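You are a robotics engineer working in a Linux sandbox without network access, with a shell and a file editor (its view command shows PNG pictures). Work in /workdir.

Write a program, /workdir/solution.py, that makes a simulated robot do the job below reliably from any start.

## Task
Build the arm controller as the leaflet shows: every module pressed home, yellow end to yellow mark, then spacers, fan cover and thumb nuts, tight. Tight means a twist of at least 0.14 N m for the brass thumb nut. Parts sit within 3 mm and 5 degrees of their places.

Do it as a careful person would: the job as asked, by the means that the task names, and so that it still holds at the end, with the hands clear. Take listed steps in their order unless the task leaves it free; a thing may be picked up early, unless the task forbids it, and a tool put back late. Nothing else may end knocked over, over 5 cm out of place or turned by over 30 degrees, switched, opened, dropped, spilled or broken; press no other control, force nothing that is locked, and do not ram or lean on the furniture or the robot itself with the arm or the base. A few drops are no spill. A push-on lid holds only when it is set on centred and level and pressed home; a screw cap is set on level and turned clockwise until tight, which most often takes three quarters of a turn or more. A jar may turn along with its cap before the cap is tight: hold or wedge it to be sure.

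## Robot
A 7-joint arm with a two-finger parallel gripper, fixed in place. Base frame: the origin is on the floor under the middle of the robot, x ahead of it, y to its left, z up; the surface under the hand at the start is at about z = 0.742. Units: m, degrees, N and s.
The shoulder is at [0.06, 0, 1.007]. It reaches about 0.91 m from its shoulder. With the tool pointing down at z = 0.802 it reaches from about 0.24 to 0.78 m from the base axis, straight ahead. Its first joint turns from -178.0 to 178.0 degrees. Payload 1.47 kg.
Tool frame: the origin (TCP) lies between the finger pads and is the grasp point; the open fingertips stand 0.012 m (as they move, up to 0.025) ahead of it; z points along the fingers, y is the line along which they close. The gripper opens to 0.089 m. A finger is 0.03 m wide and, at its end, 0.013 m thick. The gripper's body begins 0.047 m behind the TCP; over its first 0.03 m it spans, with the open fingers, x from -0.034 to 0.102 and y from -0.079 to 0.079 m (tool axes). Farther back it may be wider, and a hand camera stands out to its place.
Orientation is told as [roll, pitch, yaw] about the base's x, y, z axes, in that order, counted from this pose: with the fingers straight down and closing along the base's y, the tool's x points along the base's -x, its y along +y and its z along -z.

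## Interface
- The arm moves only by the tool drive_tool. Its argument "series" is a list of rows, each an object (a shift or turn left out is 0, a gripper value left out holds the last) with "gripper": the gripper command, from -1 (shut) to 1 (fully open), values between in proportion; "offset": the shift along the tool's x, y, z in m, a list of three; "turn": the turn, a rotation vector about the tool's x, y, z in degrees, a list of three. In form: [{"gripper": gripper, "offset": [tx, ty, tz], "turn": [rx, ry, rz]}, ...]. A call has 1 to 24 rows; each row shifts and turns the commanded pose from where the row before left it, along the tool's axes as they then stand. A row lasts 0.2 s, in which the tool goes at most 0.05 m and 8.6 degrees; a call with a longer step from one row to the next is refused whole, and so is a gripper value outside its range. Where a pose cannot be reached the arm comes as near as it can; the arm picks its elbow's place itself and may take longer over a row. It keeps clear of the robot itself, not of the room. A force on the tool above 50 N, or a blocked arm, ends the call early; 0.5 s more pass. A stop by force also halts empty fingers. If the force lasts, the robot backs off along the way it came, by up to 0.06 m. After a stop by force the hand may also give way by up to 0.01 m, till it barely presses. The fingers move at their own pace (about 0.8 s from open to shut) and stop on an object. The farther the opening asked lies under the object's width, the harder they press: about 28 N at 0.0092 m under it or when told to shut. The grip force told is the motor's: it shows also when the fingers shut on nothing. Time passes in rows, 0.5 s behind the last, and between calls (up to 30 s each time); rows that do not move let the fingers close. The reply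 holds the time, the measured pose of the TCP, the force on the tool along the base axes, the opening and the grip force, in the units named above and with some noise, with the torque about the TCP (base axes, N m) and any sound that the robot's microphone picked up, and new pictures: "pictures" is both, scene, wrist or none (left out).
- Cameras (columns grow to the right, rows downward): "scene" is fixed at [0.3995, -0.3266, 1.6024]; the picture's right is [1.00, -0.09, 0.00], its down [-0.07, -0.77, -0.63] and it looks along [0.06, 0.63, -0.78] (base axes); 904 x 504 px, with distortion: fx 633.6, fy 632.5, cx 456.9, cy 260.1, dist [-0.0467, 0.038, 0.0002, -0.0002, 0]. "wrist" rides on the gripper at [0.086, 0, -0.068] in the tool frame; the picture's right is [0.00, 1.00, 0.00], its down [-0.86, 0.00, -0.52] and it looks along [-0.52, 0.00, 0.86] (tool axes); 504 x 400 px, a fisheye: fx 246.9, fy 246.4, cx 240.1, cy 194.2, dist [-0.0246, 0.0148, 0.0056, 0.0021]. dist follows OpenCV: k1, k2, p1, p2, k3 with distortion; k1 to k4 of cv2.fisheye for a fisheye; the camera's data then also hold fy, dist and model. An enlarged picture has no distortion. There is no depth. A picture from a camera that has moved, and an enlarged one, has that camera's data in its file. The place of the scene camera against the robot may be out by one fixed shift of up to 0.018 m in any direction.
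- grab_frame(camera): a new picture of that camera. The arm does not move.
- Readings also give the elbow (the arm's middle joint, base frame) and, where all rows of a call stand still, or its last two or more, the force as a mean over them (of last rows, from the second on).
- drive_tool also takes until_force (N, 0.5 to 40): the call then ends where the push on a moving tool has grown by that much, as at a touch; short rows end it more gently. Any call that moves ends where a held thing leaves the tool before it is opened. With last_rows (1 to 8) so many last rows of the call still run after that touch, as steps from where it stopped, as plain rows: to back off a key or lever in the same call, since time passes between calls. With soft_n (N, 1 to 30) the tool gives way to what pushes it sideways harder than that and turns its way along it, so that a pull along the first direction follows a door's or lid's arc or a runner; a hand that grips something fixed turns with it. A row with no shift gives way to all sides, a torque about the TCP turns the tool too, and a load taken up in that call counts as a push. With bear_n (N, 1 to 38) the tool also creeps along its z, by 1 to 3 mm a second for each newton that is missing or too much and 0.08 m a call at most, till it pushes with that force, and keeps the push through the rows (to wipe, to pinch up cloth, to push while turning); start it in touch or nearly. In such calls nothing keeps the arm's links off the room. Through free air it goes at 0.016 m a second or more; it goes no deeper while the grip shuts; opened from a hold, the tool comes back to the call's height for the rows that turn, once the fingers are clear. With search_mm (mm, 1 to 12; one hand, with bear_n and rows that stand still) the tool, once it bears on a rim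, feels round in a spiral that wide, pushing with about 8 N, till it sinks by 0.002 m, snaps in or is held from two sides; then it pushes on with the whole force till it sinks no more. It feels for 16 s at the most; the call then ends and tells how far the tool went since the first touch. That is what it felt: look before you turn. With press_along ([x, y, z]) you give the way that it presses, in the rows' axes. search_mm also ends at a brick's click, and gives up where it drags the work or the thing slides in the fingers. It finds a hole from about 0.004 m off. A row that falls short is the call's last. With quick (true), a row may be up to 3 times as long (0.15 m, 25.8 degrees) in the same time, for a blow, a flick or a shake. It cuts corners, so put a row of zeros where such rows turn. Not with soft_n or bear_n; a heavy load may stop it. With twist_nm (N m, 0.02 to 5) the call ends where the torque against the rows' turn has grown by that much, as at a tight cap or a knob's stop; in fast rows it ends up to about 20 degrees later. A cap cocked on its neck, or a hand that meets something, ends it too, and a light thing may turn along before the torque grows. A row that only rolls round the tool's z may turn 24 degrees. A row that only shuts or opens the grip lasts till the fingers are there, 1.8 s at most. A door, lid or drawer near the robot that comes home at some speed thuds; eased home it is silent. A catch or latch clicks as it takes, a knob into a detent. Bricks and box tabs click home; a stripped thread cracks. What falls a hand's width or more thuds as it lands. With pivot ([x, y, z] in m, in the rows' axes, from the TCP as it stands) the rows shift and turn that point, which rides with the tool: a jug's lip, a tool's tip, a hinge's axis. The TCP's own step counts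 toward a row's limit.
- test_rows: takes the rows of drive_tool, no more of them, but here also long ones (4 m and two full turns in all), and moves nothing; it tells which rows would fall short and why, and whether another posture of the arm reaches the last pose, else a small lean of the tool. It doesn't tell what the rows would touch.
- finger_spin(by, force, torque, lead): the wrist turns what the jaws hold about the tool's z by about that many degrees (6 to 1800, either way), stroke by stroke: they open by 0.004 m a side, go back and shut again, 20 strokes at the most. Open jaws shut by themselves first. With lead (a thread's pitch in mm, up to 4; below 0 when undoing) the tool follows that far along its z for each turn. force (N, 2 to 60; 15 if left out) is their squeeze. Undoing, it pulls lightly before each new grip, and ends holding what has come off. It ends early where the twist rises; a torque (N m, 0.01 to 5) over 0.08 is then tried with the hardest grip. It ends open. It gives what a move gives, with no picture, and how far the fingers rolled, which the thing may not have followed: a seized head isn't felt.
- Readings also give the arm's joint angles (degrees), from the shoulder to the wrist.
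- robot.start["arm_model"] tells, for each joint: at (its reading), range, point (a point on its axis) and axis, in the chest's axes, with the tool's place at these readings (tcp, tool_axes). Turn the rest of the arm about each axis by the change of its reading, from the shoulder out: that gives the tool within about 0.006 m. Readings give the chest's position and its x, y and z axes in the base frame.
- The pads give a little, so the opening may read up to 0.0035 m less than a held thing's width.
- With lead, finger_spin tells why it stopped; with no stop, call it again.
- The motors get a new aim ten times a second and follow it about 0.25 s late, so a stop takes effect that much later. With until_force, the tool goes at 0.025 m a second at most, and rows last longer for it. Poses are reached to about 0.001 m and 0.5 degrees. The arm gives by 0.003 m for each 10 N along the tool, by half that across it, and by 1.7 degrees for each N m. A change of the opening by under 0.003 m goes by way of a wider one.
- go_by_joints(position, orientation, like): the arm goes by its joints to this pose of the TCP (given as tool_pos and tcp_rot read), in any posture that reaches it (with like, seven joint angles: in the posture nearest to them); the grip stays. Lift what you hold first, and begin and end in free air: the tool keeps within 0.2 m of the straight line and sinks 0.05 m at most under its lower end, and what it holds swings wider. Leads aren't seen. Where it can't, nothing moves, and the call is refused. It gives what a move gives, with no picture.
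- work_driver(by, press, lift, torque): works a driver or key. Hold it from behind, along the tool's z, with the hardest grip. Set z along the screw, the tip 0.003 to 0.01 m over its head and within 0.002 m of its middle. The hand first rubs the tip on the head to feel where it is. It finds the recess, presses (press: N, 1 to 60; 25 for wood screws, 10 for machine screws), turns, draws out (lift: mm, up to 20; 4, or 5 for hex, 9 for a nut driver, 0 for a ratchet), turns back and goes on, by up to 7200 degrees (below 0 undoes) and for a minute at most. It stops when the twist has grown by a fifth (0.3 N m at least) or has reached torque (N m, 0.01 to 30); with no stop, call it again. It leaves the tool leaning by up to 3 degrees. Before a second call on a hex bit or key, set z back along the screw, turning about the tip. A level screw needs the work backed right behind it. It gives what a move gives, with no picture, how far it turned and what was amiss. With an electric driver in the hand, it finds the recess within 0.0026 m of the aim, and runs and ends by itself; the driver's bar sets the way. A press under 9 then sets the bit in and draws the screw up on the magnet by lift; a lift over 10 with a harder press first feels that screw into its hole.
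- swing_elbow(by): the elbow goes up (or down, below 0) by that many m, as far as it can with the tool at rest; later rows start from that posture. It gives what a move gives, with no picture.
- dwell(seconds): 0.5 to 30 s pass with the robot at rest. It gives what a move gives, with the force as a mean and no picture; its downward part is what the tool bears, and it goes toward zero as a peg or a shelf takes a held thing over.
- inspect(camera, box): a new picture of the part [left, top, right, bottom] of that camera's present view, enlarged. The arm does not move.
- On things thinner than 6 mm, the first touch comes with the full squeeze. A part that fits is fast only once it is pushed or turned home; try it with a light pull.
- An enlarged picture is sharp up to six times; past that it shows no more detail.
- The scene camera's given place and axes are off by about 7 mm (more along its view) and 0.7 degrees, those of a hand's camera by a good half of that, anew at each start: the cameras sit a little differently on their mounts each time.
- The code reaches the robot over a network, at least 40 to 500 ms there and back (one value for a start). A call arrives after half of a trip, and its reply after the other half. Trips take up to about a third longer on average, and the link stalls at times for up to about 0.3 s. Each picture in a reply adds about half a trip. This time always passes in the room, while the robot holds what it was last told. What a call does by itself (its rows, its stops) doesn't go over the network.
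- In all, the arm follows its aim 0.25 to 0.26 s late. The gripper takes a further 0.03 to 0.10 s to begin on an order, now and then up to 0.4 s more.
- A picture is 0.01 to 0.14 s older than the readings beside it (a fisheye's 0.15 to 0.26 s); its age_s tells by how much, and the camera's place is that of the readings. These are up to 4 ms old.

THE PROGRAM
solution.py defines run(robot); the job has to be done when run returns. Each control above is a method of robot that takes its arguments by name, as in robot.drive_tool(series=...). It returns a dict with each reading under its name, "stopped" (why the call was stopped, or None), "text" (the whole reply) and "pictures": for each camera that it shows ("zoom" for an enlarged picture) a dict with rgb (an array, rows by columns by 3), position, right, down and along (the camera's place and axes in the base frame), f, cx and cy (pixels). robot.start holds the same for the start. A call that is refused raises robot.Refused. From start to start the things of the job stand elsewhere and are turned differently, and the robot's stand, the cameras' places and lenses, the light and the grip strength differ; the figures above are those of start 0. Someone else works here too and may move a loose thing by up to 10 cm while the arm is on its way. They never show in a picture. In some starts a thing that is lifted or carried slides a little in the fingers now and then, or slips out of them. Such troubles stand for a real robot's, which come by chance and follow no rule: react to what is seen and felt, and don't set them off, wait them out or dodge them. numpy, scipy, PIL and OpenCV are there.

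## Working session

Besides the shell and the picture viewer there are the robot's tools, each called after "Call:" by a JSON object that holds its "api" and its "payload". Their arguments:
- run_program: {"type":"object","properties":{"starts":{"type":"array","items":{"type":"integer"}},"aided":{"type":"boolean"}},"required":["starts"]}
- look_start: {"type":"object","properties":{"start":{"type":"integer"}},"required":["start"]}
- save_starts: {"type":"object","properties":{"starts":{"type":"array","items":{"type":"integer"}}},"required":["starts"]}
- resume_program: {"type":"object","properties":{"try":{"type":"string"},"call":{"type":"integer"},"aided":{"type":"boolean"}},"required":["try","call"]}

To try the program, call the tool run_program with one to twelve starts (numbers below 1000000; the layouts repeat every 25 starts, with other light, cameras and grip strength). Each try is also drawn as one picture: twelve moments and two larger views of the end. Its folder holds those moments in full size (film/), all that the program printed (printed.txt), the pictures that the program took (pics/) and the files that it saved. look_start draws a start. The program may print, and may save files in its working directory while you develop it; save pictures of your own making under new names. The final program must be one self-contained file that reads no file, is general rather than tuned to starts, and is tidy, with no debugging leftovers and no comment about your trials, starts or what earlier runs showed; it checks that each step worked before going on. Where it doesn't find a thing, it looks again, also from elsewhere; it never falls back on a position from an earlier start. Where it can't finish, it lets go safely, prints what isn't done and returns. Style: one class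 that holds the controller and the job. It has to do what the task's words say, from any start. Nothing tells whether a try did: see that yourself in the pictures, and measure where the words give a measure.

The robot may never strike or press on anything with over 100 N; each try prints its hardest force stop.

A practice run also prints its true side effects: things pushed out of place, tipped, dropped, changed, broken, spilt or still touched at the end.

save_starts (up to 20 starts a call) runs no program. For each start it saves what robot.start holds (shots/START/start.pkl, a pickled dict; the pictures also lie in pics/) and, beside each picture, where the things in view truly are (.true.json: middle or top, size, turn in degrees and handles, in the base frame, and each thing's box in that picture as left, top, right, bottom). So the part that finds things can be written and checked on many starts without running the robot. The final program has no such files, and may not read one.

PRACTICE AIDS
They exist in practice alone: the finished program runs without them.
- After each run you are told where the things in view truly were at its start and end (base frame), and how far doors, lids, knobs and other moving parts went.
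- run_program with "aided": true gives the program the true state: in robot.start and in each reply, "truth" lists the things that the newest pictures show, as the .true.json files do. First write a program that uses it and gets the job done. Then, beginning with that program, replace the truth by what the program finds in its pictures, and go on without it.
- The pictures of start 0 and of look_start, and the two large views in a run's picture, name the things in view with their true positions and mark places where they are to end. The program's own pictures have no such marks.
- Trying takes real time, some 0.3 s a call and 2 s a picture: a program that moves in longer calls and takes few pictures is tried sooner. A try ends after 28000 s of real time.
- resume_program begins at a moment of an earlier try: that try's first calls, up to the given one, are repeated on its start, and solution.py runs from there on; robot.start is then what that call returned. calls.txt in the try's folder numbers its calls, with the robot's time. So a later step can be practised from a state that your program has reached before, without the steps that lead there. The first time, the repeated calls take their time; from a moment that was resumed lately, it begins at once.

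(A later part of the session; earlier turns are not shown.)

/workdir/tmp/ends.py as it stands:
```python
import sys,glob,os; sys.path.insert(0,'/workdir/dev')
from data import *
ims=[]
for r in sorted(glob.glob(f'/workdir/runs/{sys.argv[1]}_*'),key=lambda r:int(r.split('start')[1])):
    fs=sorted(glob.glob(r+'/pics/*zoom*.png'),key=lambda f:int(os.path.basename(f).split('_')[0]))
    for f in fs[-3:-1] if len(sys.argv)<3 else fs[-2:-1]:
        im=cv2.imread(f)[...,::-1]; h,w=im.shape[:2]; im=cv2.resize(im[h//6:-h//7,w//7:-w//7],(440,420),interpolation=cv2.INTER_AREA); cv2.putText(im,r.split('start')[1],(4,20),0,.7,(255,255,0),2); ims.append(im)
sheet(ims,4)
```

Call:
{"api": "run_program", "payload": {"starts": [406,407,408,409,410], "aided": false}}

```text
start 406: the program ran to its end; ended at 2105 s after 987 calls; force stops 0; side effects: none; picture: runs/036_start406/film.png
truly, at the start (base frame, m): white cover spacer middle [0.253, 0.655, 0.758], turned 104.0 degrees; white cover spacer middle [0.228, 0.465, 0.758], turned -65.0 degrees; white cover spacer middle [0.425, 0.401, 0.758], turned 154.0 degrees; white cover spacer middle [0.248, 0.747, 0.758], turned -135.0 degrees; clear fan cover middle [0.096, 0.521, 0.753], turned -128.0 degrees; red driver module middle [0.49, 0.115, 0.753], turned -101.0 degrees; purple driver module middle [0.469, 0.205, 0.753], turned -34.0 degrees; purple driver module middle [0.705, 0.376, 0.753], turned -164.0 degrees; red driver module middle [0.469, 0.387, 0.753], turned 16.0 degrees; blue processor stick middle [0.344, 0.443, 0.749], turned 120.0 degrees; black radio module middle [0.435, 0.171, 0.749], turned -101.0 degrees; teal power module middle [0.275, 0.227, 0.752], turned 98.0 degrees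; orange relay middle [0.54, 0.192, 0.753], turned 73.0 degrees; orange relay middle [0.374, 0.206, 0.753], turned -171.0 degrees; green terminal plug middle [0.172, 0.308, 0.752], turned -179.0 degrees; green terminal plug middle [0.143, 0.353, 0.752], turned 61.0 degrees
truly, at the end (base frame, m): white cover spacer middle [0.324, 0.256, 0.769], turned 79.0 degrees; white cover spacer middle [0.281, 0.463, 0.769], turned -70.0 degrees; white cover spacer middle [0.406, 0.338, 0.769], turned -152.0 degrees; white cover spacer middle [0.199, 0.38, 0.769], turned -102.0 degrees; clear fan cover middle [0.303, 0.359, 0.796], turned 135.0 degrees; red driver module middle [0.364, 0.349, 0.767], turned -45.0 degrees; purple driver module middle [0.316, 0.397, 0.767], turned -45.0 degrees; purple driver module middle [0.34, 0.373, 0.767], turned -45.0 degrees; red driver module middle [0.292, 0.421, 0.767], turned -45.0 degrees; blue processor stick middle [0.264, 0.394, 0.763], turned -45.0 degrees; black radio module middle [0.302, 0.355, 0.763], turned -45.0 degrees; teal power module middle [0.339, 0.318, 0.765], turned -45.0 degrees; orange relay middle [0.309, 0.292, 0.766], turned 135.0 degrees; orange relay middle [0.285, 0.316, 0.766], turned 135.0 degrees; green terminal plug middle [0.235, 0.366, 0.765], turned 135.0 degrees; green terminal plug middle [0.259, 0.342, 0.765], turned 135.0 degrees
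Trying again: a move ended early: stopped in row 16: the held thing left the tool; the commanded pose is now the measured one.
The controller is built.

start 407: the program ran to its end; ended at 2750 s after 1144 calls; force stops 0; side effects: none; picture: runs/036_start407/film.png
truly, at the start (base frame, m): white cover spacer middle [0.415, 0.646, 0.758], turned -135.0 degrees; white cover spacer middle [0.489, 0.487, 0.758], turned -71.0 degrees; white cover spacer middle [0.439, 0.625, 0.758], turned -71.0 degrees; white cover spacer middle [0.367, 0.672, 0.758], turned 62.0 degrees; clear fan cover middle [0.281, 0.492, 0.753], turned -151.0 degrees; red driver module middle [0.417, 0.263, 0.753], turned -52.0 degrees; purple driver module middle [0.61, 0.105, 0.753], turned -100.0 degrees; purple driver module middle [0.584, 0.154, 0.753], turned -19.0 degrees; red driver module middle [0.57, 0.064, 0.753], turned -93.0 degrees; blue processor stick middle [0.593, 0.214, 0.749], turned 158.0 degrees; black radio module middle [0.355, 0.245, 0.749], turned 25.0 degrees; teal power module middle [0.625, 0.248, 0.752], turned 128.0 degrees; orange relay middle [0.773, 0.254, 0.753], turned 133.0 degrees; orange relay middle [0.543, 0.133, 0.753], turned -166.0 degrees; green terminal plug middle [0.525, 0.17, 0.752], turned -51.0 degrees; green terminal plug middle [0.582, 0.382, 0.752], turned 177.0 degrees
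truly, at the end (base frame, m): white cover spacer middle [0.501, 0.22, 0.769], turned 140.0 degrees; white cover spacer middle [0.458, 0.427, 0.769], turned -35.0 degrees; white cover spacer middle [0.583, 0.303, 0.769], turned 105.0 degrees; white cover spacer middle [0.377, 0.345, 0.769], turned 51.0 degrees; clear fan cover middle [0.48, 0.324, 0.796], turned 135.0 degrees; red driver module middle [0.469, 0.385, 0.767], turned -45.0 degrees; purple driver module middle [0.517, 0.337, 0.767], turned -45.0 degrees; purple driver module middle [0.493, 0.361, 0.766], turned -45.0 degrees; red driver module middle [0.541, 0.313, 0.767], turned -45.0 degrees; blue processor stick middle [0.44, 0.359, 0.763], turned -44.0 degrees; black radio module middle [0.48, 0.319, 0.763], turned -45.0 degrees; teal power module middle [0.516, 0.283, 0.765], turned -44.0 degrees; orange relay middle [0.486, 0.257, 0.766], turned -45.0 degrees; orange relay middle [0.462, 0.281, 0.766], turned 135.0 degrees; green terminal plug middle [0.436, 0.306, 0.765], turned -45.0 degrees; green terminal plug middle [0.412, 0.33, 0.765], turned 135.0 degrees
Trying again: the red driver is not where it was.
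The controller is built.

start 408: the program ran to its end; ended at 2323 s after 934 calls; force stops 0; side effects: none; picture: runs/036_start408/film.png
truly, at the start (base frame, m): white cover spacer middle [0.432, 0.62, 0.758], turned -139.0 degrees; white cover spacer middle [0.322, 0.572, 0.758], turned -69.0 degrees; white cover spacer middle [0.378, 0.391, 0.758], turned -109.0 degrees; white cover spacer middle [0.567, 0.217, 0.758], turned -124.0 degrees; clear fan cover middle [0.249, 0.422, 0.753], turned 49.0 degrees; red driver module middle [0.529, 0.369, 0.753], turned -85.0 degrees; purple driver module middle [0.68, 0.129, 0.753], turned 95.0 degrees; purple driver module middle [0.415, 0.157, 0.753], turned -59.0 degrees; red driver module middle [0.594, 0.049, 0.753], turned -72.0 degrees; blue processor stick middle [0.595, 0.176, 0.749], turned 152.0 degrees; black radio module middle [0.384, 0.204, 0.749], turned -11.0 degrees; teal power module middle [0.804, 0.238, 0.752], turned -101.0 degrees; orange relay middle [0.555, 0.099, 0.753], turned 20.0 degrees; orange relay middle [0.439, 0.109, 0.753], turned -143.0 degrees; green terminal plug middle [0.542, 0.14, 0.752], turned -162.0 degrees; green terminal plug middle [0.752, 0.151, 0.752], turned -157.0 degrees
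truly, at the end (base frame, m): white cover spacer middle [0.341, 0.31, 0.769], turned 71.0 degrees; white cover spacer middle [0.465, 0.185, 0.769], turned -174.0 degrees; white cover spacer middle [0.423, 0.392, 0.769], turned -113.0 degrees; white cover spacer middle [0.547, 0.268, 0.769], turned -48.0 degrees; clear fan cover middle [0.444, 0.288, 0.796], turned -45.0 degrees; red driver module middle [0.433, 0.35, 0.767], turned -45.0 degrees; purple driver module middle [0.481, 0.302, 0.766], turned -45.0 degrees; purple driver module middle [0.458, 0.326, 0.767], turned -45.0 degrees; red driver module middle [0.506, 0.278, 0.767], turned -45.0 degrees; blue processor stick middle [0.405, 0.323, 0.763], turned -45.0 degrees; black radio module middle [0.444, 0.284, 0.763], turned -45.0 degrees; teal power module middle [0.481, 0.247, 0.765], turned -45.0 degrees; orange relay middle [0.45, 0.221, 0.766], turned -45.0 degrees; orange relay middle [0.427, 0.245, 0.766], turned -45.0 degrees; green terminal plug middle [0.377, 0.295, 0.765], turned 135.0 degrees; green terminal plug middle [0.401, 0.271, 0.765], turned 135.0 degrees
Trying again: the purple driver did not come up in the fingers as it should.
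The controller is built.

start 409: the program ran to its end; ended at 2475 s after 974 calls; force stops 0; side effects: none; picture: runs/036_start409/film.png
truly, at the start (base frame, m): white cover spacer middle [0.483, 0.502, 0.758], turned 87.0 degrees; white cover spacer middle [0.346, 0.389, 0.758], turned 156.0 degrees; white cover spacer middle [0.494, 0.67, 0.758], turned -136.0 degrees; white cover spacer middle [0.43, 0.499, 0.758], turned 10.0 degrees; clear fan cover middle [0.299, 0.508, 0.753], turned 44.0 degrees; red driver module middle [0.616, 0.355, 0.753], turned -151.0 degrees; purple driver module middle [0.677, 0.302, 0.753], turned -5.0 degrees; purple driver module middle [0.605, 0.216, 0.753], turned 74.0 degrees; red driver module middle [0.517, 0.101, 0.753], turned -61.0 degrees; blue processor stick middle [0.719, 0.156, 0.749], turned 156.0 degrees; black radio module middle [0.555, 0.151, 0.749], turned -66.0 degrees; teal power module middle [0.575, 0.047, 0.752], turned -44.0 degrees; orange relay middle [0.417, 0.432, 0.753], turned 124.0 degrees; orange relay middle [0.364, 0.22, 0.753], turned -116.0 degrees; green terminal plug middle [0.478, 0.203, 0.752], turned 83.0 degrees; green terminal plug middle [0.625, 0.078, 0.752], turned -82.0 degrees
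truly, at the end (base frame, m): white cover spacer middle [0.583, 0.302, 0.769], turned 63.0 degrees; white cover spacer middle [0.458, 0.427, 0.769], turned -154.0 degrees; white cover spacer middle [0.376, 0.345, 0.769], turned -135.0 degrees; white cover spacer middle [0.501, 0.22, 0.769], turned -93.0 degrees; clear fan cover middle [0.479, 0.325, 0.796], turned -45.0 degrees; red driver module middle [0.469, 0.385, 0.766], turned -45.0 degrees; purple driver module middle [0.517, 0.337, 0.767], turned -45.0 degrees; purple driver module middle [0.493, 0.362, 0.767], turned -45.0 degrees; red driver module middle [0.541, 0.313, 0.766], turned -45.0 degrees; blue processor stick middle [0.441, 0.358, 0.763], turned -45.0 degrees; black radio module middle [0.479, 0.32, 0.763], turned -45.0 degrees; teal power module middle [0.516, 0.283, 0.765], turned -45.0 degrees; orange relay middle [0.462, 0.281, 0.766], turned 135.0 degrees; orange relay middle [0.486, 0.257, 0.766], turned -45.0 degrees; green terminal plug middle [0.412, 0.33, 0.765], turned 135.0 degrees; green terminal plug middle [0.436, 0.306, 0.765], turned -45.0 degrees
Trying again: the teal power module has slid off its seat.
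The controller is built.

start 410: the program ran to its end; ended at 2466 s after 1131 calls; force stops 0; side effects: none; picture: runs/036_start410/film.png
truly, at the start (base frame, m): white cover spacer middle [0.282, 0.675, 0.758], turned -46.0 degrees; white cover spacer middle [0.446, 0.405, 0.758], turned -176.0 degrees; white cover spacer middle [0.256, 0.724, 0.758], turned -27.0 degrees; white cover spacer middle [0.344, 0.719, 0.758], turned -117.0 degrees; clear fan cover middle [0.245, 0.525, 0.753], turned 38.0 degrees; red driver module middle [0.534, 0.388, 0.753], turned -79.0 degrees; purple driver module middle [0.502, 0.287, 0.753], turned -93.0 degrees; purple driver module middle [0.53, 0.068, 0.753], turned 91.0 degrees; red driver module middle [0.433, 0.186, 0.753], turned -16.0 degrees; blue processor stick middle [0.298, 0.274, 0.749], turned 46.0 degrees; black radio module middle [0.244, 0.321, 0.749], turned 162.0 degrees; teal power module middle [0.532, 0.226, 0.752], turned -6.0 degrees; orange relay middle [0.562, 0.289, 0.753], turned -119.0 degrees; orange relay middle [0.406, 0.15, 0.753], turned -170.0 degrees; green terminal plug middle [0.507, 0.16, 0.752], turned 131.0 degrees; green terminal plug middle [0.465, 0.207, 0.752], turned 47.0 degrees
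truly, at the end (base frame, m): white cover spacer middle [0.477, 0.338, 0.769], turned 61.0 degrees; white cover spacer middle [0.353, 0.462, 0.769], turned -142.0 degrees; white cover spacer middle [0.27, 0.381, 0.769], turned -17.0 degrees; white cover spacer middle [0.395, 0.256, 0.769], turned 164.0 degrees; clear fan cover middle [0.373, 0.36, 0.796], turned -45.0 degrees; red driver module middle [0.363, 0.421, 0.767], turned -45.0 degrees; purple driver module middle [0.387, 0.397, 0.767], turned -45.0 degrees; purple driver module middle [0.411, 0.373, 0.766], turned -45.0 degrees; red driver module middle [0.435, 0.349, 0.767], turned -45.0 degrees; blue processor stick middle [0.334, 0.394, 0.763], turned -45.0 degrees; black radio module middle [0.373, 0.355, 0.763], turned -45.0 degrees; teal power module middle [0.41, 0.318, 0.765], turned -45.0 degrees; orange relay middle [0.355, 0.316, 0.766], turned -45.0 degrees; orange relay middle [0.379, 0.292, 0.766], turned 135.0 degrees; green terminal plug middle [0.33, 0.341, 0.765], turned 135.0 degrees; green terminal plug middle [0.306, 0.366, 0.765], turned 135.0 degrees
Trying again: a move ended early: stopped in row 16: the held thing left the tool; the commanded pose is now the measured one.
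The controller is built.
```

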